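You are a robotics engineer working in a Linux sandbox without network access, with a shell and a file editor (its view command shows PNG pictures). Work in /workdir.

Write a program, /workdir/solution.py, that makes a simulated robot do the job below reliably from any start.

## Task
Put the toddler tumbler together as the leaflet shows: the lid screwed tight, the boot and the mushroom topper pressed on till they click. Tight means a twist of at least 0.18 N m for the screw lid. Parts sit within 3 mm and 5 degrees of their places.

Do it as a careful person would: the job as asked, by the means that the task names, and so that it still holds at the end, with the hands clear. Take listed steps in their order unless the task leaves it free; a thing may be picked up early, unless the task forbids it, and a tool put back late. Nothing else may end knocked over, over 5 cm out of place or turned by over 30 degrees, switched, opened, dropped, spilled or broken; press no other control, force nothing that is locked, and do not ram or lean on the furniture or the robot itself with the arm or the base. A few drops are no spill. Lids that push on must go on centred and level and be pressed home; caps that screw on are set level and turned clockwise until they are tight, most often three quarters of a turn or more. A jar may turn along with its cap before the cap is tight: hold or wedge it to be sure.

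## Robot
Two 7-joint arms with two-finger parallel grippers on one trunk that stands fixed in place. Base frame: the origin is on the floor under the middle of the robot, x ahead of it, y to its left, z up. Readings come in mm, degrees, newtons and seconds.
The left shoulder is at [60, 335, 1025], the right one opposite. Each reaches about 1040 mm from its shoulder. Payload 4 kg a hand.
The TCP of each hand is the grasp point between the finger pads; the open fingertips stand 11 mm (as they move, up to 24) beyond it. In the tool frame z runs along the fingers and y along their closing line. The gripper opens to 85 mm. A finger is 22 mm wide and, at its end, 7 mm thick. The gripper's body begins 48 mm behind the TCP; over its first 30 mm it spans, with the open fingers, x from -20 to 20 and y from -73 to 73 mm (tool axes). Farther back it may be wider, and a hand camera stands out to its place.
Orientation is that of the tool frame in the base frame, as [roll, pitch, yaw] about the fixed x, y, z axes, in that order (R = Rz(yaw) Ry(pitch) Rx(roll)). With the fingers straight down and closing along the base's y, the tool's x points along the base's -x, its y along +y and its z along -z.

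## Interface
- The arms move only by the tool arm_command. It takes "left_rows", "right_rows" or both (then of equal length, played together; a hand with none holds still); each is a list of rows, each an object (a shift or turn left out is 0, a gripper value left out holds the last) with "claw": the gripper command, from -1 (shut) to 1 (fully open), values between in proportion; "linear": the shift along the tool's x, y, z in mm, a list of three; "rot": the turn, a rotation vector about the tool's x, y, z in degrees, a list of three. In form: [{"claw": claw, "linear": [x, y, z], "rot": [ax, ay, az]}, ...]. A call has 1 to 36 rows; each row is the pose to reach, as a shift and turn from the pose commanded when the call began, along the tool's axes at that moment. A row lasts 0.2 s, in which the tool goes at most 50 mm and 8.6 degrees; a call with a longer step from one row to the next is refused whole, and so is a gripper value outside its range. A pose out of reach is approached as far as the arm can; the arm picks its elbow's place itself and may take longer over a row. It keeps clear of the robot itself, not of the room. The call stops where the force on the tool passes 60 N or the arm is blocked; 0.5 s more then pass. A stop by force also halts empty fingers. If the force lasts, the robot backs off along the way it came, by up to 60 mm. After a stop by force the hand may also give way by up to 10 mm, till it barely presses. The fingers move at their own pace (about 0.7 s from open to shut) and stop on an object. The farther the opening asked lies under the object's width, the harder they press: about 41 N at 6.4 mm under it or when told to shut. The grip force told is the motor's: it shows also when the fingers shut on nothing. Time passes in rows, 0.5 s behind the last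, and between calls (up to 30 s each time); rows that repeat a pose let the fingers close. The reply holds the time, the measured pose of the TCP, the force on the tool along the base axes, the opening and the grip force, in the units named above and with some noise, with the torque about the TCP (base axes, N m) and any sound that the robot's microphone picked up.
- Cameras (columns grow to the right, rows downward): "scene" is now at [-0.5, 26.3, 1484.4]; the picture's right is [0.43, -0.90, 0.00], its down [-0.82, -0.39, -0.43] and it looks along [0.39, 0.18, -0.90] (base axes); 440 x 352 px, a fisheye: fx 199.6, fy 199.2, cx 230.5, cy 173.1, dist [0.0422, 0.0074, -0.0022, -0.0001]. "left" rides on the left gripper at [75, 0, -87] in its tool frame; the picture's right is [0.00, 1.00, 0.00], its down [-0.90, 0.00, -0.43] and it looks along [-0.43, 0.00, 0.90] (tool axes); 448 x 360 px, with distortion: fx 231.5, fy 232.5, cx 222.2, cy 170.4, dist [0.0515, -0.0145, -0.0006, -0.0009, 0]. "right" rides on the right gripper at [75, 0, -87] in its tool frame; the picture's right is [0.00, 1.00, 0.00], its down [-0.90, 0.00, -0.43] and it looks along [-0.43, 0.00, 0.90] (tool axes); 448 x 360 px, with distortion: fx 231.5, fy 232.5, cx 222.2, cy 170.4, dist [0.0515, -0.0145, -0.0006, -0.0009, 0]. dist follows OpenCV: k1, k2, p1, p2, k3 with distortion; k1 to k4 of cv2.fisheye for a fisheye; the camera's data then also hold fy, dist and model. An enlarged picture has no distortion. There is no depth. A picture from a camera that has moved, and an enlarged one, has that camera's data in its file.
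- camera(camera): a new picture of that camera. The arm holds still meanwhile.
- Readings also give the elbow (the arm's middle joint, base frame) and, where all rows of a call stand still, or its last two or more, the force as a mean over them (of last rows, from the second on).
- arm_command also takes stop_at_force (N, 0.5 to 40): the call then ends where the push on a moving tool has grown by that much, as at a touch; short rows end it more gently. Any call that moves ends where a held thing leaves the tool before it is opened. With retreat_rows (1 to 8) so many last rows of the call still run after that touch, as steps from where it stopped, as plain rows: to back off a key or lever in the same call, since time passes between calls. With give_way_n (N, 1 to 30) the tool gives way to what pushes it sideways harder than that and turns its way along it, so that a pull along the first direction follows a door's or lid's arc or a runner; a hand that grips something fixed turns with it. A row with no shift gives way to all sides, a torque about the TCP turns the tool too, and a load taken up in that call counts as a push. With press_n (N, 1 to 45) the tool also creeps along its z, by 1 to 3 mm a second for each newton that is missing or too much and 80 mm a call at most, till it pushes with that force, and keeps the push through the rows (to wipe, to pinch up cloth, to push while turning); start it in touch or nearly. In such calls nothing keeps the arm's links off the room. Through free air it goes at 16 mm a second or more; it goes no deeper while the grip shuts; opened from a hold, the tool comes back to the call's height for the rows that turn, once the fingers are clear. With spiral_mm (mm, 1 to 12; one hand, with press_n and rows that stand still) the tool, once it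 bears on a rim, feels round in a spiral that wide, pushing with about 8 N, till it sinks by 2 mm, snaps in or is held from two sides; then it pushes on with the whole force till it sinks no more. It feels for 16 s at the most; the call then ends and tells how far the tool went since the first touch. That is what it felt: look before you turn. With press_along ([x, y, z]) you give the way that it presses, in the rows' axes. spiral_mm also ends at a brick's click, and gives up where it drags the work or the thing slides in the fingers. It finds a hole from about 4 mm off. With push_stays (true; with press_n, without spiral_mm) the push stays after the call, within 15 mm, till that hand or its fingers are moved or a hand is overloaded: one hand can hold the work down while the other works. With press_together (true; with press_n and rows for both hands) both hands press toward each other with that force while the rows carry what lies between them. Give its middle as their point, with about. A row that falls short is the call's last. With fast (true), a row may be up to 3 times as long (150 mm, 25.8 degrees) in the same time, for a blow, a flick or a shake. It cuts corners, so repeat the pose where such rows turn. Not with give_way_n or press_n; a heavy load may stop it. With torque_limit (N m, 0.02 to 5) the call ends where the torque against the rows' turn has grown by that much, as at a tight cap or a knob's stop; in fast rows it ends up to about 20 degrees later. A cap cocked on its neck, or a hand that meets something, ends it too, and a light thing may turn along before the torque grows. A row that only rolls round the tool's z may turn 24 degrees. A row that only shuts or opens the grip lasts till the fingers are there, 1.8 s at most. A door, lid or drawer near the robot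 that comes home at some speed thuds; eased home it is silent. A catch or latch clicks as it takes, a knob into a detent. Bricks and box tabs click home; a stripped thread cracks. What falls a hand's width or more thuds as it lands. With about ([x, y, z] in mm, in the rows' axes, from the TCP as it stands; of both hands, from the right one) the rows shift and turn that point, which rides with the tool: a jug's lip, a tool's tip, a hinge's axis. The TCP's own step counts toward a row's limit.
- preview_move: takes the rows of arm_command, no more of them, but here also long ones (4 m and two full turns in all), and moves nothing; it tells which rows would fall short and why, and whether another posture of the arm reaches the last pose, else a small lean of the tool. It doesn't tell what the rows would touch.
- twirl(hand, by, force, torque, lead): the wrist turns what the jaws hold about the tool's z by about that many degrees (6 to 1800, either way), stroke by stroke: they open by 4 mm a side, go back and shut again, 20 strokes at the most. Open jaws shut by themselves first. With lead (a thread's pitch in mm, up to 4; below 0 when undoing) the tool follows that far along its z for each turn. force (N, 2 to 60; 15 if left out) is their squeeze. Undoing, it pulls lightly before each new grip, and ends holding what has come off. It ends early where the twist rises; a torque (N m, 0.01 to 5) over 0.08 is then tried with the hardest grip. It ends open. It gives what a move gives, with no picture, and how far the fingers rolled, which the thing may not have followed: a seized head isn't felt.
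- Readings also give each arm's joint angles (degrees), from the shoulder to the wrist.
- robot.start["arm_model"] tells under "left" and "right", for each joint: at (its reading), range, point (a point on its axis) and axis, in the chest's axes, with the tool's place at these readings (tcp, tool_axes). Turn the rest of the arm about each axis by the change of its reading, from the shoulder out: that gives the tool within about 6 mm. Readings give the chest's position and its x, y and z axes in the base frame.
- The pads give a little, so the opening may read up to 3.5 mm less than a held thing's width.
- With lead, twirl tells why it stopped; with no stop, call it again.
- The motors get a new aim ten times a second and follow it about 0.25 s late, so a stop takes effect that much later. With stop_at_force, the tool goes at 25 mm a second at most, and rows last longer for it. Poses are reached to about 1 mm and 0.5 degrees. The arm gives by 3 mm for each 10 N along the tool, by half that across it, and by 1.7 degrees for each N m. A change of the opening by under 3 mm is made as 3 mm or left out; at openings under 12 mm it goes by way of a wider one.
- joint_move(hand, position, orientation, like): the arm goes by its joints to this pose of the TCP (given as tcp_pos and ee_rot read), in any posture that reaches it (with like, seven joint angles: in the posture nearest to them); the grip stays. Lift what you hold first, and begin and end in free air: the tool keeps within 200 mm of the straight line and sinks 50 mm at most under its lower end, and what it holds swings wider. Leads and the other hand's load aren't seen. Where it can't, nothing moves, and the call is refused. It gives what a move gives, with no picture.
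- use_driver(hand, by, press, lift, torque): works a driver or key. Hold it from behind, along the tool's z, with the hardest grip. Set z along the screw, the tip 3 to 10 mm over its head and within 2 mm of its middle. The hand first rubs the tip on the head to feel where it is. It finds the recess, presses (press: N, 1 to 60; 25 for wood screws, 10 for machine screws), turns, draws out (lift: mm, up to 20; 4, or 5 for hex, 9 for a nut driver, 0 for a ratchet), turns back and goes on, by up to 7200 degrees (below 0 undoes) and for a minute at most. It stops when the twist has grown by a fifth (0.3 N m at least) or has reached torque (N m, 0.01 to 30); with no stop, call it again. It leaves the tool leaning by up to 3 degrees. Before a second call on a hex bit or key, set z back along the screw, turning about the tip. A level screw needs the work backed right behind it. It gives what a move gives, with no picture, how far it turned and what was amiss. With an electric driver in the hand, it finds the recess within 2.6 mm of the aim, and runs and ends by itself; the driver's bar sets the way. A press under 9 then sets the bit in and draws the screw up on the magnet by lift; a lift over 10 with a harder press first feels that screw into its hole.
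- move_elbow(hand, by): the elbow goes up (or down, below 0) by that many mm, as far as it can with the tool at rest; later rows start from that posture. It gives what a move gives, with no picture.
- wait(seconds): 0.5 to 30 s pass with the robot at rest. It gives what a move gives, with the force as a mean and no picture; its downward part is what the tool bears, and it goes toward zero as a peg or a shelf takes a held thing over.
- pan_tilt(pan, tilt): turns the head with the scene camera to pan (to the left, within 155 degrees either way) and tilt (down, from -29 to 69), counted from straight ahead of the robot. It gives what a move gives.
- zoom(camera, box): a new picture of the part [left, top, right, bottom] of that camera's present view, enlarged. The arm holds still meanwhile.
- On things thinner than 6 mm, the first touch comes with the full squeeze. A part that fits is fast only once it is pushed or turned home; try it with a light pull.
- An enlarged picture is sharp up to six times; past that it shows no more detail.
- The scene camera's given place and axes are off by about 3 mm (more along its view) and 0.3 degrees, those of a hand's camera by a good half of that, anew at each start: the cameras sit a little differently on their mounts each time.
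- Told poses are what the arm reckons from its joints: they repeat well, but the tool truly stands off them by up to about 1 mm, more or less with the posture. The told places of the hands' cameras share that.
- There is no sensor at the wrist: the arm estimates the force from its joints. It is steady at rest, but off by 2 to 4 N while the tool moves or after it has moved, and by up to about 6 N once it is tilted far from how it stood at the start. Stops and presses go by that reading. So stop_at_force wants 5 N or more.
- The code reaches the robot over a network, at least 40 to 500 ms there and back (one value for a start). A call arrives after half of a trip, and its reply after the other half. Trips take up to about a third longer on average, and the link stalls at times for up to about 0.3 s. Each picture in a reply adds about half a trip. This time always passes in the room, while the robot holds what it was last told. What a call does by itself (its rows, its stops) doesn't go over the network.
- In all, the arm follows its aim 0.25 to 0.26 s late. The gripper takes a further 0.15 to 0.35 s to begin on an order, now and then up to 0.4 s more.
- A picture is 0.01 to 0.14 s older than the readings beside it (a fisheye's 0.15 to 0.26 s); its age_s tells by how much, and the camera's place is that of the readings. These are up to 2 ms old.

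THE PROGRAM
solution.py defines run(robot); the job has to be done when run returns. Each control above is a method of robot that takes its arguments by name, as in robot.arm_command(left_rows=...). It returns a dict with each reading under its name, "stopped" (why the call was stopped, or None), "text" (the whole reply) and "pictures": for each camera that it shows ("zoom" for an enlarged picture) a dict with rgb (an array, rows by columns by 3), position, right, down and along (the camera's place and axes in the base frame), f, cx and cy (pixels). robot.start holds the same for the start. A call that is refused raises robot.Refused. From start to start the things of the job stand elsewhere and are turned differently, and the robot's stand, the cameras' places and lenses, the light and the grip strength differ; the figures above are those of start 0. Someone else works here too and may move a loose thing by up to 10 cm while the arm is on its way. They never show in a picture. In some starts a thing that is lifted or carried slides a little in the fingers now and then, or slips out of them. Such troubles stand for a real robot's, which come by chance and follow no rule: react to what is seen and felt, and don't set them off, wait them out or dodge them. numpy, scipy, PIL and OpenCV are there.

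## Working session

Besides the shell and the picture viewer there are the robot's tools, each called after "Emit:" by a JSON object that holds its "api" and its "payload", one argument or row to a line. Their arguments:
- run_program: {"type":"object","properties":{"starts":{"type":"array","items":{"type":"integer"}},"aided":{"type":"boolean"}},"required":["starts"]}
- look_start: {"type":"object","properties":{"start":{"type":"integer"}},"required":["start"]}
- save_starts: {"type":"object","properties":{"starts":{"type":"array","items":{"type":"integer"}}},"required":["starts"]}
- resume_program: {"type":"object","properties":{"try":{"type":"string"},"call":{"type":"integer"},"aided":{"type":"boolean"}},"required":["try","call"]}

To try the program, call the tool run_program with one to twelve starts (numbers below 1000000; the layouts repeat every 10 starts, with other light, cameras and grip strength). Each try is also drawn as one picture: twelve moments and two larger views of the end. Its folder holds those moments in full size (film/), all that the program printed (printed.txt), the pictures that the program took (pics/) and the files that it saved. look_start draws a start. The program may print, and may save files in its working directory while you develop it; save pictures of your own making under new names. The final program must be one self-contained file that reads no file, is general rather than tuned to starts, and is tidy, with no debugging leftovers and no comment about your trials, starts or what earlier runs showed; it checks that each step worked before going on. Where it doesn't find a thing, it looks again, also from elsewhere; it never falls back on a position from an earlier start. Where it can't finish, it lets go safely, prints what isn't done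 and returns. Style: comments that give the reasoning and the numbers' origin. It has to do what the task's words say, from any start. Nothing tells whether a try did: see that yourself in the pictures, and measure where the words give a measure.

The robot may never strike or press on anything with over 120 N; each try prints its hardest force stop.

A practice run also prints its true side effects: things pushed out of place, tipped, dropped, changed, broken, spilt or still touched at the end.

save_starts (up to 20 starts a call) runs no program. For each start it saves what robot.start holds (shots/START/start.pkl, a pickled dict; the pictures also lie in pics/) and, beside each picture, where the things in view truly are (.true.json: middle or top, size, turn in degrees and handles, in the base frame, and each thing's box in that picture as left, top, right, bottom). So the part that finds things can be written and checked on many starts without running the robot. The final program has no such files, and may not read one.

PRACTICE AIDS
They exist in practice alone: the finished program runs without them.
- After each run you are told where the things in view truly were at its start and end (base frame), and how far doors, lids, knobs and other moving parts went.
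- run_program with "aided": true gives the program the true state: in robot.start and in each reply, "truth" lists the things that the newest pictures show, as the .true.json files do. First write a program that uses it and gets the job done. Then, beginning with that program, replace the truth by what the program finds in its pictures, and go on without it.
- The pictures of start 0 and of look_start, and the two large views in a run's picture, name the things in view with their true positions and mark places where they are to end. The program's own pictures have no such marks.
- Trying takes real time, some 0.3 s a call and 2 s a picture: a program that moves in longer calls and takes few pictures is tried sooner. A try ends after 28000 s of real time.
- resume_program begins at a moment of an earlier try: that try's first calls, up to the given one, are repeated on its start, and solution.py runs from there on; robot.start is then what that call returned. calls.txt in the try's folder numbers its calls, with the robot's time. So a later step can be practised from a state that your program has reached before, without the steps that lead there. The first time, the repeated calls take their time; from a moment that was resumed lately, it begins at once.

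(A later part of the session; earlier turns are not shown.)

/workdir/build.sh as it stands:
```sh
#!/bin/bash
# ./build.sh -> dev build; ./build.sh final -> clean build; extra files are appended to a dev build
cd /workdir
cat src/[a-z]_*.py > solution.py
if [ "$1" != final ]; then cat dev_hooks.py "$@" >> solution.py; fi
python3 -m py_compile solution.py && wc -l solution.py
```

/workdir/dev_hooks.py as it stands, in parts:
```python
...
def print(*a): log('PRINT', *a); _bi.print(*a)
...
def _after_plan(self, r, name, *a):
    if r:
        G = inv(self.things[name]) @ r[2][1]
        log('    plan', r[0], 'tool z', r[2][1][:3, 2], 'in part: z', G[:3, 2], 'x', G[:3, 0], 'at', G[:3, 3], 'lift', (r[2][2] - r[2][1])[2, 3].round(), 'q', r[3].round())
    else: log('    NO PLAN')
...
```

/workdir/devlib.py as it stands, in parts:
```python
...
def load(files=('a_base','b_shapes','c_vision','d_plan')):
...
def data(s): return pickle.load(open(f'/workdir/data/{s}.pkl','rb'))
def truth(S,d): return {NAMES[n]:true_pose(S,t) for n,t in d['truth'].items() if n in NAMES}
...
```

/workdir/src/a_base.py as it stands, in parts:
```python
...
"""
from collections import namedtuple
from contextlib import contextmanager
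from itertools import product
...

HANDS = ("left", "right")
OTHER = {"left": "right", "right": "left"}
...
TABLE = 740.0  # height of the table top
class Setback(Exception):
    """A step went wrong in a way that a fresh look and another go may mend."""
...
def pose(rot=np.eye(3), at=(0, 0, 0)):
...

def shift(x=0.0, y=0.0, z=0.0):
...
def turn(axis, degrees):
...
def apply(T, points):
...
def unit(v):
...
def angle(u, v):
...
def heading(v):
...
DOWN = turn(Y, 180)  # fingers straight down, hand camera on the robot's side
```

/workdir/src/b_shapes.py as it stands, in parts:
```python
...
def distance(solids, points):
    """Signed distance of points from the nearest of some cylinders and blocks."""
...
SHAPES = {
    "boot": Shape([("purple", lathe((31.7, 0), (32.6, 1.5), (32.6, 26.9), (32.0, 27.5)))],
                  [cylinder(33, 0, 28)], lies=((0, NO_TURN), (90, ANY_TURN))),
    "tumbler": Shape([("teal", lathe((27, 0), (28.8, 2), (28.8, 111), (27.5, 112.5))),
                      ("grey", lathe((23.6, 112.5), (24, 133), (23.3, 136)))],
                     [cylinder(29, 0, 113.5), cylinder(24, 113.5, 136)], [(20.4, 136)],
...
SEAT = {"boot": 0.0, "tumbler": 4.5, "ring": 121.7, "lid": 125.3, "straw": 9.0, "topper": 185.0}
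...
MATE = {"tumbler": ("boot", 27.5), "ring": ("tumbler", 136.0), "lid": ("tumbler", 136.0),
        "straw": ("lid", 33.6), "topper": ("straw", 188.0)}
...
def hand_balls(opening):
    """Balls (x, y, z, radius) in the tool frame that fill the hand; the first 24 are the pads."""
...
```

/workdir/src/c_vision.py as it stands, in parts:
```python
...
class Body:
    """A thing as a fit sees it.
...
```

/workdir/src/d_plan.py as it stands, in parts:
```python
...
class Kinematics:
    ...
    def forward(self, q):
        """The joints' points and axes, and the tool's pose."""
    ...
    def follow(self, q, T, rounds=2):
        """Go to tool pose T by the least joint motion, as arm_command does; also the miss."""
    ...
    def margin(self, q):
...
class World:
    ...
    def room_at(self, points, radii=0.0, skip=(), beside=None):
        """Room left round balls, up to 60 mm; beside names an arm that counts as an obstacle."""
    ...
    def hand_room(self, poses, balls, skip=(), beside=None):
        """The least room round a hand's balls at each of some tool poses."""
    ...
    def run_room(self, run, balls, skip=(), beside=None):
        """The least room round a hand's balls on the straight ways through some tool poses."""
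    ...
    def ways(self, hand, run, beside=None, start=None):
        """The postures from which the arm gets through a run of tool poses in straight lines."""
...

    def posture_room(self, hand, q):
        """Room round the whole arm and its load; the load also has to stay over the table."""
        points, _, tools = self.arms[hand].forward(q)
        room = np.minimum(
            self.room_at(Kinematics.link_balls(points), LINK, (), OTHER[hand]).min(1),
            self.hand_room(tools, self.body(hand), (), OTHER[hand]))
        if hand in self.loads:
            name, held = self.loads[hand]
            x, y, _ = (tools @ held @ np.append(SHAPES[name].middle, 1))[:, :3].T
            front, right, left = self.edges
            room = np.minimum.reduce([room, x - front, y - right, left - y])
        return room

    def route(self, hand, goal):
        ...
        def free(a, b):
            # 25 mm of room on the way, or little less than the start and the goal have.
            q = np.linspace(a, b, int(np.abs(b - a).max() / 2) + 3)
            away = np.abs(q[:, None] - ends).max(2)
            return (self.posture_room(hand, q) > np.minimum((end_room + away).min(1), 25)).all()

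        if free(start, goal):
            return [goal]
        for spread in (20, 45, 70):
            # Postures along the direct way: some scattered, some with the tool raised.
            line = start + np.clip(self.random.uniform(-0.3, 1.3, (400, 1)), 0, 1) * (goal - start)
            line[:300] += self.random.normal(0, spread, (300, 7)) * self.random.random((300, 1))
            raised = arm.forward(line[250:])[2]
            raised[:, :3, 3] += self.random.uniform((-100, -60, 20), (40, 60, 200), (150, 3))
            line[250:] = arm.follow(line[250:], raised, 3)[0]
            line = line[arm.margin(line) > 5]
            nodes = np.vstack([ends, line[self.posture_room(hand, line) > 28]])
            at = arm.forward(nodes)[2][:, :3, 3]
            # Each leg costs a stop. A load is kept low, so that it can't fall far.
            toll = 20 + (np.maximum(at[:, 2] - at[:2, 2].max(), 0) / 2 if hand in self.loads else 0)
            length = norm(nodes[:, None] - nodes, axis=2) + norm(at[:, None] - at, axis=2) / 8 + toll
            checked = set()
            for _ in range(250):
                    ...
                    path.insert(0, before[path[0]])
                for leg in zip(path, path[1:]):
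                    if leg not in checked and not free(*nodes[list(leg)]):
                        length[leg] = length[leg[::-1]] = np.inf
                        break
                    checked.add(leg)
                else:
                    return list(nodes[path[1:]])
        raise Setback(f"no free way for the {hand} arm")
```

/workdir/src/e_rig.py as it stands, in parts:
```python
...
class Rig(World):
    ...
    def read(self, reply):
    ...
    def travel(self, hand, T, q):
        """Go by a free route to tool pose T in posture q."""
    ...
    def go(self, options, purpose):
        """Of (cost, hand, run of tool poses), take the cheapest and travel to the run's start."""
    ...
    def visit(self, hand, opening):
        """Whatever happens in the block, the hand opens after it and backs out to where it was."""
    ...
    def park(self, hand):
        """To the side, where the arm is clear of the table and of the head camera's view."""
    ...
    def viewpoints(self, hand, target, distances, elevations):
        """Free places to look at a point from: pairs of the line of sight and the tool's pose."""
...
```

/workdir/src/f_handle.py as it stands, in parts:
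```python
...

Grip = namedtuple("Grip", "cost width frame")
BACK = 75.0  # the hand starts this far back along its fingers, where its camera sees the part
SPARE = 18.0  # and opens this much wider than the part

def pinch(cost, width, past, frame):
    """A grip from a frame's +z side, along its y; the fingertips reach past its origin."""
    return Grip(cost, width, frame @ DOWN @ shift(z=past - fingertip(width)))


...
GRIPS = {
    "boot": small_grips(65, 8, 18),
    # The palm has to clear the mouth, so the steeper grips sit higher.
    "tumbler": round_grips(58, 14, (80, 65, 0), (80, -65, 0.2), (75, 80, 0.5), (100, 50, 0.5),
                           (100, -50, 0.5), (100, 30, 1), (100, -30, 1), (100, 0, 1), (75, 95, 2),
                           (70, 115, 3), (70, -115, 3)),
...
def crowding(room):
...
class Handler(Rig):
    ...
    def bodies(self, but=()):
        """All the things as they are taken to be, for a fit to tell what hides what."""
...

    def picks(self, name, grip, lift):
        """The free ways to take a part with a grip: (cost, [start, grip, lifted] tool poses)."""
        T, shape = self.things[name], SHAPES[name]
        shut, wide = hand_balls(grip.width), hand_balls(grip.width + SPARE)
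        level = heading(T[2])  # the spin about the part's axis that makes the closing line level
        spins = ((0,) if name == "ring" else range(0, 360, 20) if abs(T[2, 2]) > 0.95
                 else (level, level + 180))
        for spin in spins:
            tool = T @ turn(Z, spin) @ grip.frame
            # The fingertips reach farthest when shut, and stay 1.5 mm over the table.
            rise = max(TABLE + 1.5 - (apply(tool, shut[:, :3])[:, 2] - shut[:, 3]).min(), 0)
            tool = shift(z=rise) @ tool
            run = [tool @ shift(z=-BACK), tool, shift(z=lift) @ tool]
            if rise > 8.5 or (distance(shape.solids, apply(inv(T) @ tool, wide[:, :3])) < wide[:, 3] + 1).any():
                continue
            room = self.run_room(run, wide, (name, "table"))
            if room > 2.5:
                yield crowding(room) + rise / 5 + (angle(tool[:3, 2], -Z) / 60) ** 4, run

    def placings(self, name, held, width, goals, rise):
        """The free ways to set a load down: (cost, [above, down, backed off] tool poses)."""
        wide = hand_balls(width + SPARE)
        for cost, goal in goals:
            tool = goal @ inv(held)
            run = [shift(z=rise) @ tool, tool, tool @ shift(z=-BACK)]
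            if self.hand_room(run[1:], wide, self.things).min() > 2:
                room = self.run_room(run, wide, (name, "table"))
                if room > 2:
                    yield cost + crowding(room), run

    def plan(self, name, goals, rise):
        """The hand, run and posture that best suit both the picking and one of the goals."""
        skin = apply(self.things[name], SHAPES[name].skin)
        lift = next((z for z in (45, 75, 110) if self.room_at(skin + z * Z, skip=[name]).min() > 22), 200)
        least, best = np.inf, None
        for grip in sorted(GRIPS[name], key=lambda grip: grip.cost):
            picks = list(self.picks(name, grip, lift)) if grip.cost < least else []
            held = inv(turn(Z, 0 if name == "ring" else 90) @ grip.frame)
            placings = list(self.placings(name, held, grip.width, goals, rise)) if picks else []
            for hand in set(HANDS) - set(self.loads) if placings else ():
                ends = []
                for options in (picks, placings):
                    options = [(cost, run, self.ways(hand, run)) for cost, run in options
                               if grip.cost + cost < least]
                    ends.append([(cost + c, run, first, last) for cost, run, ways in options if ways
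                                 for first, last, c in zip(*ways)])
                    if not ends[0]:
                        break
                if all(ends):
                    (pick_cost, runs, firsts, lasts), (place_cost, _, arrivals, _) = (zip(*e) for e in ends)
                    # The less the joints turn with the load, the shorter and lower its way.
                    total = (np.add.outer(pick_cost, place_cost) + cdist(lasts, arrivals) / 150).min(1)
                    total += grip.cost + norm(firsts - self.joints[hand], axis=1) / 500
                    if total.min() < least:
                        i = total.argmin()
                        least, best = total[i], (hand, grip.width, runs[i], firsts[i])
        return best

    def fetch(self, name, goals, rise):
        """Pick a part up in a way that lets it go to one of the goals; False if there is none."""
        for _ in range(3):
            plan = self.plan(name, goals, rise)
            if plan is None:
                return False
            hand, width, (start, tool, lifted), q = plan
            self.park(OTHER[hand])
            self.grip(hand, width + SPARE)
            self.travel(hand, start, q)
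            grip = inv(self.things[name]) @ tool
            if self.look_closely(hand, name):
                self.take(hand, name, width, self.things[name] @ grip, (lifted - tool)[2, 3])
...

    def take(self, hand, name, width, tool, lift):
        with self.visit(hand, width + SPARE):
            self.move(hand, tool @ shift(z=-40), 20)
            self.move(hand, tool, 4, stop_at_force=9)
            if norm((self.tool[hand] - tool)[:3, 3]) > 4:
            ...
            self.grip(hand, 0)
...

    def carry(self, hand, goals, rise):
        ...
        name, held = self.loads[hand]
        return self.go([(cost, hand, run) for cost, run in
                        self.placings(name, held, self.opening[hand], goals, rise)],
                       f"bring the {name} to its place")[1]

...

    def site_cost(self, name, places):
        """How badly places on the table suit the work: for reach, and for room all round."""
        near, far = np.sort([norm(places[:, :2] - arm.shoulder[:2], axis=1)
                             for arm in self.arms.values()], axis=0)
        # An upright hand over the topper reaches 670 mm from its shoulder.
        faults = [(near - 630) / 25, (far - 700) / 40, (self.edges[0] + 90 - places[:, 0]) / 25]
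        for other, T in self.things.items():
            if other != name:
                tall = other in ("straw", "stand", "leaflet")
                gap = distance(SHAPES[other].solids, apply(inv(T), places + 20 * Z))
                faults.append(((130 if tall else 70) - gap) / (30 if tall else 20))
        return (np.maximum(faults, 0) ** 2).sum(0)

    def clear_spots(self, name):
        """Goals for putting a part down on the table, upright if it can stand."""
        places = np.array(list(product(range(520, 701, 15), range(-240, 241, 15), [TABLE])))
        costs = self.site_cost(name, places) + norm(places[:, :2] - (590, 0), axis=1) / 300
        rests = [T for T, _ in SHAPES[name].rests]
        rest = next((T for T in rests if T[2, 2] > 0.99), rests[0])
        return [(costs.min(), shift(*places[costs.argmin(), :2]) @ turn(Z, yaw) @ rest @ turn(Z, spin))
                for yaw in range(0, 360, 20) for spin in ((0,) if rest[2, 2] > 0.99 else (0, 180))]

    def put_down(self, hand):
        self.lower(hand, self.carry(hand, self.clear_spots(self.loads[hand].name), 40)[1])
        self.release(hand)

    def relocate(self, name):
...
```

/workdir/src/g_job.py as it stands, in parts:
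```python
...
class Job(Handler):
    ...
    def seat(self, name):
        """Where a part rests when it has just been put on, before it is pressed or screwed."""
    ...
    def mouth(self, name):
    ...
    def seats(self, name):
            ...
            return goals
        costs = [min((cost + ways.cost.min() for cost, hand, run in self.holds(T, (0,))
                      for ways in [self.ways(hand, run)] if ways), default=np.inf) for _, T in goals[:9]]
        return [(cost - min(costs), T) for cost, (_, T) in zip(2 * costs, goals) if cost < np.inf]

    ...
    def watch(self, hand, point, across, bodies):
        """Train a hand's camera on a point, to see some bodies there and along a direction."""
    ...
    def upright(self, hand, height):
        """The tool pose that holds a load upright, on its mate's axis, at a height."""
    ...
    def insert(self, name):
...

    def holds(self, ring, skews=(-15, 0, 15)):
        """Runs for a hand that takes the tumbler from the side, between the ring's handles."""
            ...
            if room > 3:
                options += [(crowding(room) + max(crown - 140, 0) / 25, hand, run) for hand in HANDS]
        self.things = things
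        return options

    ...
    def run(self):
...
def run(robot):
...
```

```bash
cd /workdir && cat > fake.py <<'E'
"""kinematic stand-in: true poses, no pictures"""
from devlib import *
import time, traceback
S=load(('a_base','b_shapes','c_vision','d_plan','e_rig','f_handle','g_job'))
class Robot:
    class Refused(Exception): pass
    def __init__(s,start): s.start=start
class Fake(S.Job):
    def __init__(s,start,things,verbose=False):
        super().__init__(Robot(start)); s.true=things; s.notes=[]; s.legs=0; s.verbose=verbose; s.minroom=99
        for h in S.HANDS: s.tool[h]=s.arms[h].forward(s.joints[h])[2][0]
    def call(s,control,**a):
        if control=='joint_move':
            h=a['hand']; s.joints[h]=np.array(a['like']); s.legs+=1
            s.tool[h]=S.pose(S.Rotation.from_euler('xyz',a['orientation'],degrees=True).as_matrix(),a['position'])
        if control=='arm_command':
            h='left' if 'left_rows' in a else 'right'; T0=s.tool[h]
            for r in a[h+'_rows']:
                if 'claw' in r:
                    w=(r['claw']+1)*42.5
                    s.opening[h]=max(w,s.opening[h]-S.SPARE if w<1 and s.opening[h]!=70 else 0,58 if w<1 and s.opening[h]==70 else 0)
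                if 'linear' in r:
                    T=T0@S.shift(*r['linear'])@S.turn(r['rot'],1); q,m=s.arms[h].follow(s.joints[h],T,4); s.joints[h]=q[0]; s.tool[h]=T
                    if m[0]>3 or s.arms[h].margin(q)[0]<1: s.notes.append(f'LIMIT {m[0]:.0f} {s.arms[h].margin(q)[0]:.0f}')
            if 'press_n' in a: s.clicked=True
        return {'stopped':None,'pictures':{'scene':None}}
    def calibrate(s,h): pass
    def survey(s,w):
        if not s.things: s.things=dict(s.true)
    def look_closely(s,h,n): return True
    def recentre(s,h,n): pass
    def inspect(s,n,T): return s.seat(n)@S.turn(S.Z,S.heading(T[:,0]))
    def turn_lid(s,h,tool,stroke): s.things['lid']=s.seat('lid')@S.shift(z=-6)
    def straighten(s): pass
    def measure(s,hand,good):
        if s.watcher is None:
            name,held=s.loads[hand]; mate=S.MATE[name][0]
            b=[S.Body(S.SHAPES[name],held,(1,),hand),S.Body(S.SHAPES[mate],s.things[mate],(1,))]+s.bodies([name,mate])
            s.watch(S.OTHER[hand],(s.mouth(name)+(s.tool[hand]@held)[:3,3])/2,S.unit((s.tool[hand]@S.shift(0,1))[:2,3]-s.tool[hand][:2,3])@[[0,1],[-1,0]],b)
    def plan(s,name,goals,rise):
        t=time.time(); r=super().plan(name,goals,rise)
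        if r:
            G=S.inv(s.things[name])@r[2][1]
            room=s.run_room(r[2],S.hand_balls(r[1]+S.SPARE),(name,'table'))
            s.notes.append(f"{name[:4]} {r[0][0]} {S.angle(G[:3,2],-S.Z)*(1 if G[2,0]>0 else -1):.0f}"+(f" x{G[0,3]:.0f}" if name=='ring' else '')+f" r{room:.0f} {time.time()-t:.0f}s")
        else: s.notes.append(name+' NOPLAN')
        return r
def tru(d,F):
    T=truth(S,d); out={}
    for n,P in F.items():   # true places, rests as found
        out[n]=P.copy()
    bias=(F['boot']-T['boot'])[:2,3]
    return {n:S.shift(*-bias)@P for n,P in out.items()}
if __name__=='__main__':
    F=pickle.load(open('data/found.pkl','rb'))
    for st in map(int,sys.argv[1:]):
        d=data(st); j=Fake(d['start'],tru(d,F[st])); j.edges=(491 if st%10 in(2,4) else 452,-730,480 if st%10==4 else 570); t=time.time()
        try: j.run()
        except Exception: traceback.print_exc()
        print(st,' | '.join(j.notes),'legs',j.legs,'cup',j.things['boot'][:2,3].round(),round(time.time()-t),flush=True)
E
export OMP_NUM_THREADS=1 OPENBLAS_NUM_THREADS=1; (python3 fake.py 0 1 2 3 4 > /tmp/a.txt 2>&1 &  python3 fake.py 5 6 7 8 9 > /tmp/b.txt 2>&1; wait); cat /tmp/a.txt /tmp/b.txt | cut -c1-260 | head -70
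```

```text
Setback: no free way for the left arm
Setback: no free way for the left arm
Setback: no free way for the left arm
Setback: no free way for the left arm
done: ['boot', 'tumbler']
0 boot l -20 r24 1s | tumb l 80 r6 0s | ring l -40 x43 r17 1s legs 24 cup [565.  30.] 22
Setback: no way to look at the cup
Setback: no way to look at the cup
Setback: no way to look at the cup
Setback: no way to look at the cup
done: ['boot', 'tumbler']
1 tumb l 65 r53 1s | ring l -40 x43 r17 1s legs 26 cup [569. 174.] 8
done: ['boot', 'tumbler', 'ring', 'lid', 'straw', 'topper']
2 tumb l 65 r60 1s | ring l 90 x64 r60 1s | lid r -20 r18 1s | stra r -15 r60 2s | topp r -20 r17 1s legs 68 cup [565.  39.] 14
Setback: neither hand can get at the tumbler
Setback: neither hand can get at the tumbler
Setback: neither hand can get at the tumbler
Setback: neither hand can get at the tumbler
done: ['boot']
3 tumbler NOPLAN | tumbler NOPLAN | tumbler NOPLAN | tumbler NOPLAN | tumbler NOPLAN | tumbler NOPLAN | tumbler NOPLAN | tumbler NOPLAN legs 3 cup [572.  46.] 0
done: ['boot', 'tumbler', 'ring', 'lid', 'straw', 'topper']
4 boot r -20 r28 1s | tumb r -65 r60 1s | ring l -55 x43 r4 1s | lid r -20 r52 1s | stra r -15 r60 1s | topp l -20 r20 1s legs 74 cup [595.  -0.] 14
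/workdir/src/g_job.py:206: UserWarning: Gimbal lock detected. Setting third angle to zero since it is not possible to uniquely determine all angles.
  holder, run = self.go(self.holds(self.things["ring"]), "hold the tumbler")
done: ['boot', 'tumbler', 'ring', 'lid', 'straw', 'topper']
5 tumb l -65 r16 0s | ring l -40 x43 r60 2s | lid l -20 r29 1s | stra r -15 r60 2s | topp l -20 r47 1s legs 65 cup [593. -51.] 12
done: ['boot', 'tumbler', 'ring', 'lid', 'straw', 'topper']
6 tumb r 95 r31 0s | ring l -40 x-44 r44 2s | lid l -20 r48 1s | stra l -30 r60 2s | topp l -20 r60 1s legs 65 cup [600.  43.] 19
done: ['boot', 'tumbler', 'ring', 'lid', 'straw', 'topper']
7 tumb r 65 r14 0s | ring l -40 x-44 r60 1s | lid l -20 r55 1s | stra r -30 r60 2s | topp l -20 r60 1s legs 58 cup [606.  10.] 12
done: ['boot', 'tumbler', 'ring', 'lid', 'straw', 'topper']
8 tumb l 95 r36 0s | ring l -40 x43 r60 2s | lid l -20 r14 1s | stra r -30 r60 2s | topp l -20 r60 1s legs 64 cup [623.  10.] 14
Setback: neither hand can get at the tumbler
Setback: neither hand can get at the tumbler
Setback: neither hand can get at the tumbler
Setback: neither hand can get at the tumbler
done: ['boot']
9 tumbler NOPLAN | tumbler NOPLAN | tumbler NOPLAN | tumbler NOPLAN | tumbler NOPLAN | tumbler NOPLAN | tumbler NOPLAN | tumbler NOPLAN legs 3 cup [624.   2.] 2
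```

```bash
cd /workdir && cat > t8.py <<'E'
from fake import *
F=pickle.load(open('data/found.pkl','rb'))
for st in (3,9):
    d=data(st); j=Fake(d['start'],tru(d,F[st])); j.survey(0); j.seated=['boot']
    print({n:T[:3,3].round() for n,T in j.things.items()})
    for g in S.GRIPS['tumbler']:
        T=j.things['tumbler']; out=[]
        for spin in (90,270):
            tool=T@S.turn(S.Z,spin)@g.frame
            if tool[2,2]>0: continue
            wide=S.hand_balls(g.width+18); run=[tool@S.shift(z=-75),tool,S.shift(z=45)@tool]
            rooms={n:round(j.run_room(run,wide,[m for m in list(j.things)+['table'] if m!=n])) for n in j.things}
            print(g.cost,g.frame[:3,2].round(2),{n:r for n,r in rooms.items() if r<30},[j.ways(h,run) is not None for h in S.HANDS],len(list(j.picks('tumbler',g,45))))
E
python3 t8.py
```

```text
{'leaflet': array([937., 131., 741.]), 'stand': array([689., 421., 740.]), 'holder': array([601., -64., 740.]), 'tumbler': array([675., 293., 769.]), 'boot': array([572.,  46., 740.]), 'ring': array([732., 200., 770.]), 'topper': array([695.,  58., 740.]), 'straw': array([601., -64., 746.]), 'lid': array([805.,  26., 740.])}
0 [-0.91  0.   -0.42] {'tumbler': 9, 'ring': -5} [True, False] 0
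0.2 [ 0.91  0.   -0.42] {'tumbler': 9, 'ring': -5} [True, False] 0
0.5 [-0.98  0.   -0.17] {'tumbler': 9, 'ring': -2} [True, False] 0
0.5 [-0.77  0.   -0.64] {'tumbler': 9, 'ring': -3, 'topper': 6} [False, True] 0
0.5 [ 0.77  0.   -0.64] {'tumbler': 9, 'ring': -3} [False, True] 0
1 [-0.5   0.   -0.87] {'tumbler': 8, 'ring': -4, 'topper': -23} [False, True] 0
1 [ 0.5   0.   -0.87] {'tumbler': 8, 'ring': -4, 'topper': 4} [False, True] 0
1 [ 0.  0. -1.] {'holder': 3, 'tumbler': 9, 'boot': 8, 'ring': -11, 'topper': -40, 'lid': 19} [False, False] 0
1 [ 0.  0. -1.] {'holder': 3, 'tumbler': 9, 'boot': 8, 'ring': -11, 'topper': -40, 'lid': 19} [False, False] 0
2 [-1.    0.    0.09] {'tumbler': 9, 'ring': -2} [True, False] 0
3 [-0.91  0.    0.42] {'tumbler': 9, 'ring': -2} [True, False] 0
3 [0.91 0.   0.42] {'stand': 29, 'tumbler': 9, 'ring': -2} [True, False] 0
{'leaflet': array([885., 270., 741.]), 'stand': array([693., 420., 740.]), 'holder': array([ 723., -127.,  740.]), 'tumbler': array([712.,  45., 769.]), 'boot': array([624.,   2., 740.]), 'ring': array([586., 227., 770.]), 'topper': array([633., 125., 740.]), 'straw': array([ 723., -127.,  746.]), 'lid': array([ 579., -161.,  740.])}
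0 [-0.91  0.   -0.42] {'holder': 26, 'tumbler': 9} [False, False] 1
0.2 [ 0.91  0.   -0.42] {'holder': 26, 'tumbler': 9} [False, False] 1
0.5 [-0.98  0.   -0.17] {'tumbler': 9} [False, False] 1
0.5 [-0.77  0.   -0.64] {'holder': 16, 'tumbler': 9} [False, False] 1
0.5 [ 0.77  0.   -0.64] {'holder': 16, 'tumbler': 9} [False, False] 1
1 [-0.5   0.   -0.87] {'holder': 12, 'tumbler': 8} [False, False] 0
1 [ 0.5   0.   -0.87] {'holder': 12, 'tumbler': 8} [False, False] 1
2 [-1.    0.    0.09] {'tumbler': 9} [False, False] 1
3 [-0.91  0.    0.42] {'tumbler': 9} [True, False] 1
3 [0.91 0.   0.42] {'tumbler': 9} [True, False] 1
```

```bash
cd /workdir && python3 - <<'E'
p='src/f_handle.py'; s=open(p).read()
old=s[s.index('    def picks(self'):s.index('    def placings(')]
new='''    def picks(self, name, grip, lift):
        """The free ways to take a part with a grip: cost, [start, grip, lifted] and opening."""
        T, shape = self.things[name], SHAPES[name]
        if name == "ring":
            spins = [0]
        elif abs(T[2, 2]) > 0.95:
            spins = range(0, 360, 20)
        else:  # about the axis of a lying part: the closing line level, or slanted for more reach
            spins = [heading(T[2]) + side + slant for side in (0, 180) for slant in (0, -12, 12, -24, 24)]
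        for spin in spins:
            tool = T @ turn(Z, spin) @ grip.frame
            for spare in (SPARE, SPARE / 2) if tool[2, 2] < -0.2 else ():
                # Open or shut, the fingertips stay 1.5 mm over the table.
                balls = np.vstack([hand_balls(grip.width + spare), hand_balls(grip.width)[:24]])
                lowest = (apply(tool, balls[:, :3])[:, 2] - balls[:, 3]).min()
                short = max(TABLE + 1.5 - lowest, 0) / -tool[2, 2]
                at = tool @ shift(z=-short)
                run = [at @ shift(z=-BACK), at, shift(z=lift) @ at]
                clear = distance(shape.solids, apply(inv(T) @ at, balls[:-24, :3])) - balls[:-24, 3]
                if short > grip.past - 1.5 or clear.min() < 1:
                    continue
                room = self.run_room(run, balls[:-24], (name, "table"))
                if room > 2.5:
                    yield (crowding(room) + short / 5 + (angle(at[:3, 2], -Z) / 60) ** 4
                           + abs(at[2, 1]) * (name != "ring") + (spare < SPARE)), run, grip.width + spare
                    break

'''
s=s.replace(old,new)
s=s.replace('Grip = namedtuple("Grip", "cost width frame")','Grip = namedtuple("Grip", "cost width past frame")')
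s=s.replace('return Grip(cost, width, frame @ DOWN','return Grip(cost, width, past, frame @ DOWN')
s=s.replace('SPARE = 18.0  # and opens this much wider than the part','SPARE = 18.0  # and opens this much wider than the part; half as much where it is crowded')
old=s[s.index('    def plan(self'):s.index('    def take(')]
new='''    def plan(self, name, goals, rise):
        """The hand, run, opening and posture that best suit both the picking and a goal."""
        skin = apply(self.things[name], SHAPES[name].skin)
        lift = next((z for z in (45, 75, 110) if self.room_at(skin + z * Z, skip=[name]).min() > 22), 200)
        least, best = np.inf, None

        def postures(hand, options):
            return [(cost + extra, first, last, rest) for cost, *rest in options if cost < least
                    for ways in [self.ways(hand, rest[0])] if ways for first, last, extra in zip(*ways)]

        for grip in sorted(GRIPS[name], key=lambda grip: grip.cost):
            picks = list(self.picks(name, grip, lift)) if grip.cost < least else []
            held = inv(turn(Z, 0 if name == "ring" else 90) @ grip.frame)
            placings = list(self.placings(name, held, grip.width, goals, rise)) if picks else []
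            for hand in HANDS:
                starts = placings and hand not in self.loads and postures(hand, picks)
                ends = starts and postures(hand, placings)
                if ends:
                    (costs, firsts, lasts, rest), (more, arrivals, _, _) = zip(*starts), zip(*ends)
                    # The less the joints turn with the load, the shorter and lower its way.
                    total = (np.add.outer(costs, more) + cdist(lasts, arrivals) / 150).min(1)
                    total += grip.cost + norm(firsts - self.joints[hand], axis=1) / 500
                    i = total.argmin()
                    if total[i] < least:
                        least, best = total[i], Plan(hand, grip.width, *rest[i], firsts[i])
        return best

    def fetch(self, name, goals, rise):
        """Pick a part up in a way that lets it go to one of the goals; False if there is none."""
        for _ in range(3):
            plan = self.plan(name, goals, rise)
            if plan is None:
                return False
            self.park(OTHER[plan.hand])
            self.grip(plan.hand, plan.opening)
            self.travel(plan.hand, plan.run[0], plan.posture)
            grip = inv(self.things[name]) @ plan.run[1]
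            if self.look_closely(plan.hand, name):
                self.take(name, plan, self.things[name] @ grip)
                return True
        raise Setback(f"the {name} keeps moving")

'''
s=s.replace(old,new)
s=s.replace('''    def take(self, hand, name, width, tool, lift):
        with self.visit(hand, width + SPARE):
''','''    def take(self, name, plan, tool):
        hand, width, lift = plan.hand, plan.width, (plan.run[2] - plan.run[1])[2, 3]
        with self.visit(hand, plan.opening):
''')
s=s.replace('''BACK = 75.0''','''Plan = namedtuple("Plan", "hand width run opening posture")
BACK = 75.0''')
s=s.replace('''            if self.hand_room(run[1:], wide, self.things).min() > 2:
                room = self.run_room(run, wide, (name, "table"))
                if room > 2:
                    yield cost + crowding(room), run
''','''            if self.hand_room(run[1:], wide, self.things).min() > 1:
                room = self.run_room(run, wide, (name, "table"))
                if room > 2:
                    yield cost + crowding(room), run
''')
old=s[s.index('    def site_cost('):s.index('    def put_down(')]
new='''    def site_cost(self, name, places):
        """How badly places on the table suit a part: for reach, and for room all round."""
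        near, far = np.sort([norm(places[:, :2] - arm.shoulder[:2], axis=1)
                             for arm in self.arms.values()], axis=0)
        # An upright hand over the topper reaches 670 mm from its shoulder. Both work at the boot.
        size = SHAPES[name].radius
        faults = [(near - 630) / 25, (far - 700) / 40 * (name == "boot"),
                  (self.edges[0] + 55 + size - places[:, 0]) / 25]
        for other, T in self.things.items():
            if other != name:
                tall = other in ("straw", "stand", "leaflet", "boot")
                gap = distance(SHAPES[other].solids, apply(inv(T), places + 20 * Z)) - size
                faults.append((95 - gap) / 30 if tall else (35 - gap) / 12)
        return (np.maximum(faults, 0) ** 2).sum(0)

    def clear_spots(self, name):
        """Goals for putting a part down on the table, best upright."""
        places = np.array(list(product(range(520, 721, 15), range(-450, 451, 15), [TABLE])))
        costs = self.site_cost(name, places) + norm(places[:, :2] - (590, 0), axis=1) / 300
        spot_ = shift(*places[costs.argmin(), :2])
        rests = [T for T, _ in SHAPES[name].rests]
        rests = [(0, T) for T in rests if T[2, 2] > 0.99] + [
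            (3, rests[0] @ turn(Z, spin)) for spin in (0, 180) if rests[0][2, 2] < 0.99]
        return [(cost, spot_ @ turn(Z, yaw) @ T) for cost, T in rests for yaw in range(0, 360, 20)]

'''
s=s.replace(old,new)
open(p,'w').write(s)
p='fake.py'; s=open(p).read()
s=s.replace("S.hand_balls(r[1]+S.SPARE)","S.hand_balls(r[3])").replace('''r{room:.0f} ''','''r{room:.0f} o{r[3]-r[1]:.0f} ''')
open(p,'w').write(s)
p='dev_hooks.py'; s=open(p).read()
s=s.replace("'q', r[3].round()","'open', r[3], 'q', r[4].round()")
open(p,'w').write(s)
E
cat > t8.py <<'E'
from fake import *
F=pickle.load(open('data/found.pkl','rb'))
class J(Fake):
    def route(s,h,goal):
        try: return super().route(h,goal)
        except S.Setback:
            print(s.loads.keys(),s.joints[h].round(),goal.round(),s.posture_room(h,np.array([s.joints[h],goal])),s.tool[h][:3,3],s.things.keys()); 
            name,held=s.loads[h]; print(S.apply(s.arms[h].forward([s.joints[h],goal])[2][0]@held,S.SHAPES[name].middle),s.edges)
            raise KeyError
    def watch(s,h,point,across,bodies):
        try: super().watch(h,point,across,bodies)
        except S.Setback:
            vp=s.viewpoints(h,point,(200,270),(15,30,45)); print(len(vp),point,s.tool[S.OTHER[h]].round(2),s.joints[S.OTHER[h]].round())
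            print([(round(S.heading(e[:,2])),s.ways(h,[t]) is not None) for e,t in vp]); raise KeyError
for st in (0,1):
    d=data(st); j=J(d['start'],tru(d,F[st])); j.edges=(452,-730,570)
    try: j.run()
    except KeyError: pass
    print(j.notes)
E
python3 t8.py; python3 fake.py 3 9
```

```text
dict_keys(['left']) [ 24.  70.  66.  63. 139. -60.  43.] [ 39.  41.  46.  96. 101. -65.  21.] [31.5  19.44] [736.47 463.17 827.99] dict_keys(['leaflet', 'stand', 'holder', 'topper', 'straw', 'lid', 'boot', 'tumbler'])
[707.32 511.58 802.41] (452, -730, 570)
['boot l -20 r24 o18 2s', 'tumb l -65 r15 o18 1s', 'ring l -40 x43 r17 o18 1s']
24 [569.  174.  901.5] [[  0.94  -0.26   0.22 524.94]
 [ -0.34  -0.72   0.6  180.13]
 [ -0.    -0.64  -0.77 933.59]
 [  0.     0.     0.     1.  ]] [ 40.  39.   0.  86.  39.  75. -37.]
[(-140, False), (-140, False), (-140, False), (-140, False), (-140, False), (-140, False), (-120, False), (-120, False), (-120, False), (-120, False), (-120, False), (-100, False), (-100, False), (-100, False), (-100, False), (-80, False), (-80, False), (-80, False), (-80, False), (-60, False), (-60, False), (-40, False), (-40, False), (140, False)]
['tumb l 65 r53 o18 1s', 'ring l -40 x43 r17 o18 1s']
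done: ['boot', 'tumbler', 'ring', 'lid', 'straw', 'topper']
3 tumb l 65 r8 o18 1s | ring l -25 x-44 r60 o18 2s | lid l -20 r45 o18 1s | stra l -15 r60 o18 2s | topp l -0 r20 o18 1s legs 64 cup [572.  46.] 17
done: ['boot', 'tumbler', 'ring', 'lid', 'straw', 'topper']
9 tumb r 95 r23 o18 0s | ring l -25 x44 r40 o18 4s | lid r -20 r60 o18 2s | stra r -30 r60 o18 2s | topp l -20 r39 o18 1s legs 70 cup [624.   2.] 17
```

```bash
cd /workdir && python3 - <<'E'
p='src/d_plan.py'; s=open(p).read()
s=s.replace('''np.minimum((end_room + away).min(1), 25)''','''np.minimum((end_room + away / 4).min(1), 25)''')
s=s.replace('''            # Postures along the direct way: some scattered, some with the tool raised.
''','''            # Postures along the direct way: some scattered, some with the tool raised, many of
            # these straight over the start and the goal.
''')
s=s.replace('''            raised[:, :3, 3] += self.random.uniform((-100, -60, 20), (40, 60, 200), (150, 3))
''','''            raised[:, 2, 3] += self.random.uniform(20, 200, 150)
            raised[:90, :2, 3] += self.random.uniform((-100, -60), (40, 60), (90, 2))
''')
open(p,'w').write(s)
p='src/f_handle.py'; s=open(p).read()
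old=s[s.index('    def placings('):s.index('    def plan(')]
new='''    def placings(self, name, held, width, goals, rise):
        """The free ways to set a load down: cost, hand and [above, down, backed off]."""
        wide, options = hand_balls(width + SPARE), []
        for cost, goal in goals:
            tool = goal @ inv(held)
            run = [shift(z=rise) @ tool, tool, tool @ shift(z=-BACK)]
            if self.hand_room(run[1:], wide, self.things).min() > 1:
                room = self.run_room(run, wide, (name, "table"))
                # A hand that leans over to the other's side leaves that no place to look from.
                options += [(cost + crowding(room) + 4 * max(side * tool[1, 2] + 0.15, 0), hand, run)
                            for hand, side in zip(HANDS, (1, -1)) if room > 2]
        return options

'''
s=s.replace(old,new)
s=s.replace('''list(self.placings(name, held, grip.width, goals, rise)) if picks else []''','''self.placings(name, held, grip.width, goals, rise) if picks else []''')
s=s.replace('''postures(hand, placings)''','''postures(hand, [(c, run) for c, h, run in placings if h == hand])''')
s=s.replace('''        return self.go([(cost, hand, run) for cost, run in
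                        self.placings(name, held, self.opening[hand], goals, rise)],
                       f"bring the {name} to its place")[1]''','''        options = self.placings(name, held, self.opening[hand], goals, rise)
        return self.go([o for o in options if o[1] == hand], f"bring the {name} to its place")[1]''')
open(p,'w').write(s)
p='src/a_base.py'; s=open(p).read()
s=s.replace('from collections import namedtuple\n','import warnings\nfrom collections import namedtuple\n')
s=s.replace('HANDS = ("left"','warnings.filterwarnings("ignore", "Gimbal lock")  # a level hand\'s angles are valid all the same\n\nHANDS = ("left"')
open(p,'w').write(s)
E
export OMP_NUM_THREADS=1 OPENBLAS_NUM_THREADS=1; (python3 fake.py 0 1 2 3 4 > /tmp/a.txt 2>&1 &  python3 fake.py 5 6 7 8 9 > /tmp/b.txt 2>&1; wait); cat /tmp/a.txt /tmp/b.txt | grep -v "^done.*topper" | cut -c1-260 | head -70; ./build.sh
```

```text
Setback: no free way for the left arm
Setback: no free way for the left arm
Setback: no free way for the left arm
0 boot l -20 r24 o18 1s | tumb l 80 r16 o18 1s | ring l -40 x43 r17 o18 1s | lid l -20 r22 o18 1s | stra l -15 r60 o18 2s | topp l -20 r55 o18 1s legs 68 cup [565.  30.] 28
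Setback: no way to turn the lid
Setback: no way to turn the lid
Setback: no way to turn the lid
Setback: no way to turn the lid
done: ['boot', 'tumbler', 'ring']
1 tumb l 65 r53 o18 1s | ring l -40 x43 r17 o18 1s | lid r -20 r48 o18 1s legs 52 cup [569. 174.] 8
2 tumb l 65 r60 o18 1s | ring l 90 x64 r60 o18 1s | lid r -20 r18 o18 1s | stra l -15 r60 o18 2s | topp r -20 r17 o18 1s legs 65 cup [565.  39.] 15
3 tumb l 65 r8 o18 1s | ring l -25 x-44 r60 o18 2s | lid l -20 r45 o18 1s | stra l -15 r60 o18 2s | topp r -20 r19 o18 1s legs 63 cup [572.  46.] 18
4 boot r -20 r28 o18 1s | tumb r 65 r51 o18 1s | ring l -55 x43 r4 o18 1s | lid r -20 r39 o18 1s | stra r -15 r60 o18 2s | topp l -20 r21 o18 1s legs 59 cup [595.  -0.] 16
5 tumb l -65 r16 o18 0s | ring l -40 x43 r60 o18 2s | lid l -20 r29 o18 1s | stra r -15 r60 o18 2s | topp l -20 r47 o18 1s legs 66 cup [593. -51.] 13
Setback: no free way for the right arm
Setback: no free way for the right arm
Setback: no free way for the right arm
6 tumb r 80 r34 o18 1s | ring l -40 x-44 r44 o18 2s | lid l -20 r48 o18 1s | stra l -30 r60 o18 2s | topp l -20 r60 o18 1s legs 59 cup [600.  43.] 54
7 tumb r 65 r19 o18 1s | ring l -40 x-44 r60 o18 2s | lid l -20 r55 o18 1s | stra r -30 r60 o18 2s | topp l -20 r60 o18 1s legs 58 cup [606.  10.] 12
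8 tumb l 95 r36 o18 0s | ring l -40 x43 r60 o18 3s | lid l -20 r32 o18 1s | stra r -30 r60 o18 2s | topp l -20 r60 o18 1s legs 65 cup [623.  10.] 19
9 tumb r 95 r23 o18 0s | ring l -40 x-44 r60 o18 4s | lid r -20 r60 o18 2s | stra r -30 r60 o18 2s | topp l -20 r60 o18 1s legs 64 cup [624.   2.] 17
1739 solution.py
```

```bash
cd /workdir && cat > t8.py <<'E'
from fake import *
F=pickle.load(open('data/found.pkl','rb'))
class J(Fake):
    def route(s,h,goal):
        try: return super().route(h,goal)
        except S.Setback:
            print(s.loads.keys(),s.joints[h].round(),goal.round(),s.posture_room(h,np.array([s.joints[h],goal])),s.tool[h][:3,3],s.things.keys()); 
            for q in (s.joints[h],goal):
                T=s.arms[h].forward(q)[2][0]; out=[]
                for z in range(10,200,15):
                    q=s.arms[h].follow(q,S.shift(z=z)@T,3)[0]; out.append(round(s.posture_room(h,q)[0]))
                print(T[:3,3].round(),T[:3,2].round(2),out, q.round())
            print(s.posture_room(h,np.linspace(s.joints[h],goal,30)).round())
            raise KeyError
for st in (0,6):
    d=data(st); j=J(d['start'],tru(d,F[st])); j.edges=(452,-730,570)
    try: j.run()
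    except KeyError: pass
    print(j.notes)
E
python3 t8.py
```

```text
dict_keys(['left']) [ 24.  70.  66.  63. 139. -60.  43.] [ 39.  41.  46.  96. 101. -65.  21.] [31.5  19.44] [736.47 463.17 827.99] dict_keys(['leaflet', 'stand', 'holder', 'topper', 'straw', 'lid', 'boot', 'tumbler'])
[736. 463. 828.] [ 0.15  0.43 -0.89] [32, 32, 32, 36, 45, 57, 58, 58, 58, 58, 58, 58, 58] [[ 20.  58.  70.  44. 146. -82.  42.]]
[603.  54. 934.] [ 0.22 -0.6  -0.77] [22, 25, 30, 41, 53, 60, 60, 60, 60, 60, 60, 60, 60] [[ 42.  30.  53.  76. 117. -80.  -5.]]
[ 32.  18.   4. -10. -25. -21. -23. -20. -12.   4.  12.  12.  12.  14.  15.  18.  21.  24.  29.  34.  39.  45.  43.  36.  23.   9.   8.   5.   9.  19.]
['boot l -20 r24 o18 1s', 'tumb l 80 r16 o18 1s', 'ring l -40 x43 r17 o18 1s']
dict_keys(['right']) [ 12.  73.  -0.  27. -25.  88.  -4.] [ -1.  61. -17. 106.  67. -61.  -7.] [41.05 41.5 ] [694.84 -57.43 818.97] dict_keys(['leaflet', 'stand', 'holder', 'boot', 'ring', 'topper', 'straw', 'lid'])
[695. -57. 819.] [-0.2   0.39 -0.9 ] [46, 49, 52, 55, 60, 60, 60, 60, 60, 60, 60, 60, 60] [[ 12.  80.  -0. -24. -30. 126. -24.]]
[598.  38. 885.] [ 0.34  0.93 -0.17] [49, 49, 51, 55, 60, 60, 60, 60, 60, 60, 60, 60, 60] [[ -3.  37. -21. 105.  76. -52. -35.]]
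[ 41.  24.   6. -12. -28. -42. -55. -65. -74. -81. -86. -90. -92. -93. -92. -91. -88. -84. -80. -74. -67. -59. -49. -38. -27. -26. -14.   5.  18.  41.]
['tumb r 80 r34 o18 1s']
```

```bash
cd /workdir && python3 - <<'E'
p='src/d_plan.py'; s=open(p).read()
old=s[s.index('        for spread in (20, 45, 70):'):s.index('        raise Setback(f"no free way')]
new='''        for spread in (0, 15, 30, 45, 60, 60):
            # Postures along the direct way, more of them at its ends: scattered, then with the
            # tool raised, and half of them drawn in toward the robot.
            line = start + np.clip(self.random.uniform(-0.4, 1.4, (120, 1)), 0, 1) * (goal - start)
            line[40:] += self.random.normal(0, spread, (80, 7)) * self.random.random((80, 1))
            tools = arm.forward(line)[2]
            tools[:, 2, 3] = np.maximum(tools[:, 2, 3], TABLE + 50) + self.random.uniform(10, 200, 120)
            tools[::2, :2, 3] += self.random.uniform((-160, -60), (20, 60), (60, 2))
            for _ in range(8):  # in small steps, as the arm may be nearly stretched
                line += np.clip(arm.follow(line, tools, 1)[0] - line, -8, 8)
            line = line[arm.margin(line) > 5]
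            nodes = np.vstack([ends, line[self.posture_room(hand, line) > 28]])
            at = arm.forward(nodes)[2][:, :3, 3]
            # Each leg costs a stop. A load is kept low, so that it can't fall far.
            toll = 20 + (np.maximum(at[:, 2] - at[:2, 2].max(), 0) / 2 if hand in self.loads else 0)
            length = cdist(nodes, nodes) + cdist(at, at) / 8 + toll
            checked = set()
            for _ in range(120):
                total, before = dijkstra(length, indices=0, return_predecessors=True)
                if np.isinf(total[1]):
                    break
                path = [1]
                while path[0]:
                    path.insert(0, before[path[0]])
                for leg in zip(path, path[1:]):
                    if leg not in checked and not free(*nodes[list(leg)]):
                        length[leg] = length[leg[::-1]] = np.inf
                        length[:, max(leg)] += 25  # its other legs are likely blocked as well
                        break
                    checked.add(leg)
                else:
                    return list(nodes[path[1:]])
'''
s=s.replace(old,new)
open(p,'w').write(s)

p='src/g_job.py'; s=open(p).read()
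s=s.replace('''        costs = [min((cost + ways.cost.min() for cost, hand, run in self.holds(T, (0,))
                      for ways in [self.ways(hand, run)] if ways), default=np.inf) for _, T in goals[:9]]
''','''        holders = self.holders()
        costs = [self.cheapest(self.holds(holders, T, (0,))) for _, T in goals[:9]]
''')
s=s.replace('''    def holds(self, ring, skews=(-15, 0, 15)):''','''    def holders(self):
        """What it costs each hand to hold the tumbler, for the other one has to reach the lid."""
        tool = shift(*self.things["boot"][:2, 3], TABLE + SEAT["lid"] + 30) @ DOWN
        return {hand: self.cheapest([(0, OTHER[hand], [shift(z=55) @ tool @ turn(Z, yaw)])
                                     for yaw in (-90, 0, 90)]) for hand in HANDS}

    def holds(self, holders, ring, skews=(-15, 0, 15)):''')
s=s.replace('''                options += [(crowding(room) + max(crown - 140, 0) / 25, hand, run) for hand in HANDS]''','''                options += [(cost + crowding(room) + max(crown - 140, 0) / 25, hand, run)
                            for hand, cost in holders.items()]''')
s=s.replace('self.holds(self.things["ring"])','self.holds(self.holders(), self.things["ring"])')
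open(p,'w').write(s)

p='src/d_plan.py'; s=open(p).read()
s=s.replace('''    def posture_room(self''','''    def cheapest(self, options):
        """The least cost, posture included, of some (cost, hand, run); infinite if none works."""
        least = np.inf
        for cost, hand, run in sorted(options, key=lambda option: option[0]):
            ways = cost < least and self.ways(hand, run)
            least = min(least, cost + ways.cost.min()) if ways else least
        return least

    def posture_room(self''')
open(p,'w').write(s)
E
export OMP_NUM_THREADS=1 OPENBLAS_NUM_THREADS=1; (python3 fake.py 0 1 2 3 4 > /tmp/a.txt 2>&1 &  python3 fake.py 5 6 7 8 9 > /tmp/b.txt 2>&1; wait); cat /tmp/a.txt /tmp/b.txt | grep -v "^done.*topper" | cut -c1-260 | head -70; ./build.sh
```

```text
0 boot l -20 r24 o18 1s | tumb l 80 r16 o18 1s | ring l -40 x43 r17 o18 1s | lid l -20 r22 o18 1s | stra l -15 r60 o18 2s | topp l -20 r55 o18 1s legs 68 cup [565.  30.] 13
1 tumb l 65 r53 o18 1s | ring l -40 x43 r17 o18 1s | lid l -20 r19 o18 1s | stra r -30 r60 o18 1s | topp l -20 r25 o18 1s legs 62 cup [569. 174.] 10
2 tumb l 65 r60 o18 1s | ring l 90 x64 r60 o18 1s | lid r -20 r18 o18 1s | stra l -15 r60 o18 2s | topp r -20 r17 o18 1s legs 64 cup [565.  39.] 12
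3 tumb l 65 r8 o18 1s | ring l -25 x-44 r60 o18 2s | lid l -20 r45 o18 1s | stra l -15 r60 o18 2s | topp r -20 r19 o18 1s legs 63 cup [572.  46.] 13
4 boot r -20 r28 o18 1s | tumb r 65 r51 o18 1s | ring l -55 x43 r4 o18 1s | lid r -20 r39 o18 1s | stra r -15 r60 o18 2s | topp l -20 r21 o18 1s legs 59 cup [595.  -0.] 13
5 tumb l -65 r16 o18 0s | ring l -25 x-44 r60 o18 2s | lid l -20 r51 o18 1s | stra r -15 r60 o18 2s | topp l -20 r49 o18 1s legs 61 cup [593. -51.] 10
6 tumb r 80 r34 o18 1s | ring l -40 x-44 r44 o18 2s | lid l -20 r48 o18 1s | stra l -30 r60 o18 2s | topp l -20 r60 o18 1s legs 58 cup [600.  43.] 16
7 tumb r 65 r19 o18 1s | ring l -40 x-44 r60 o18 2s | lid l -20 r55 o18 1s | stra r -30 r60 o18 2s | topp l -20 r60 o18 1s legs 59 cup [606.  10.] 11
Setback: no free way for the left arm
8 tumb l 95 r36 o18 0s | ring l -40 x43 r60 o18 3s | lid l -20 r32 o18 1s | stra r -30 r60 o18 2s | topp l -20 r60 o18 1s legs 66 cup [623.  10.] 22
9 tumb r 95 r23 o18 0s | ring l -40 x-44 r60 o18 4s | lid r -20 r60 o18 2s | stra r -30 r60 o18 2s | topp l -20 r60 o18 1s legs 64 cup [624.   2.] 15
1756 solution.py
```

Emit:
{"api": "run_program", "payload": {
  "starts": [5],
  "aided": true
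}}

```text
start 5: the program ran to its end; ended at 277 s after 159 calls; force stops 0; side effects: none; picture: runs/016_start5/film.png
truly, at the start (base frame, mm): silicone boot middle [593.0, -51.0, 754.0], turned -89.0 degrees; handle ring middle [555.0, 283.0, 757.0], turned -146.0 degrees; drinking straw middle [700.0, -189.0, 840.0], turned -83.0 degrees; toddler tumbler middle [709.0, 286.0, 769.0], turned 76.0 degrees; screw lid middle [646.0, 60.0, 757.0], turned 110.0 degrees; mushroom topper middle [750.0, 53.0, 753.0], turned 45.0 degrees; straw holder middle [700.0, -189.0, 763.0], turned -83.0 degrees
truly, at the end (base frame, mm): silicone boot middle [593.0, -52.0, 754.0], turned -89.0 degrees; handle ring middle [593.0, -53.0, 826.0], turned 59.0 degrees; drinking straw middle [700.0, -189.0, 840.0], turned -83.0 degrees; toddler tumbler middle [593.0, -52.0, 812.0], turned 170.0 degrees; screw lid middle [593.0, -52.0, 887.0], turned 100.0 degrees; mushroom topper middle [750.0, 53.0, 753.0], turned 45.0 degrees
Setback: joint_move was refused: it found no way there; nothing moved
Setback: joint_move was refused: it found no way there; nothing moved
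Setback: joint_move was refused: it found no way there; nothing moved
Setback: joint_move was refused: it found no way there; nothing moved
done: ['boot', 'tumbler', 'ring']
```

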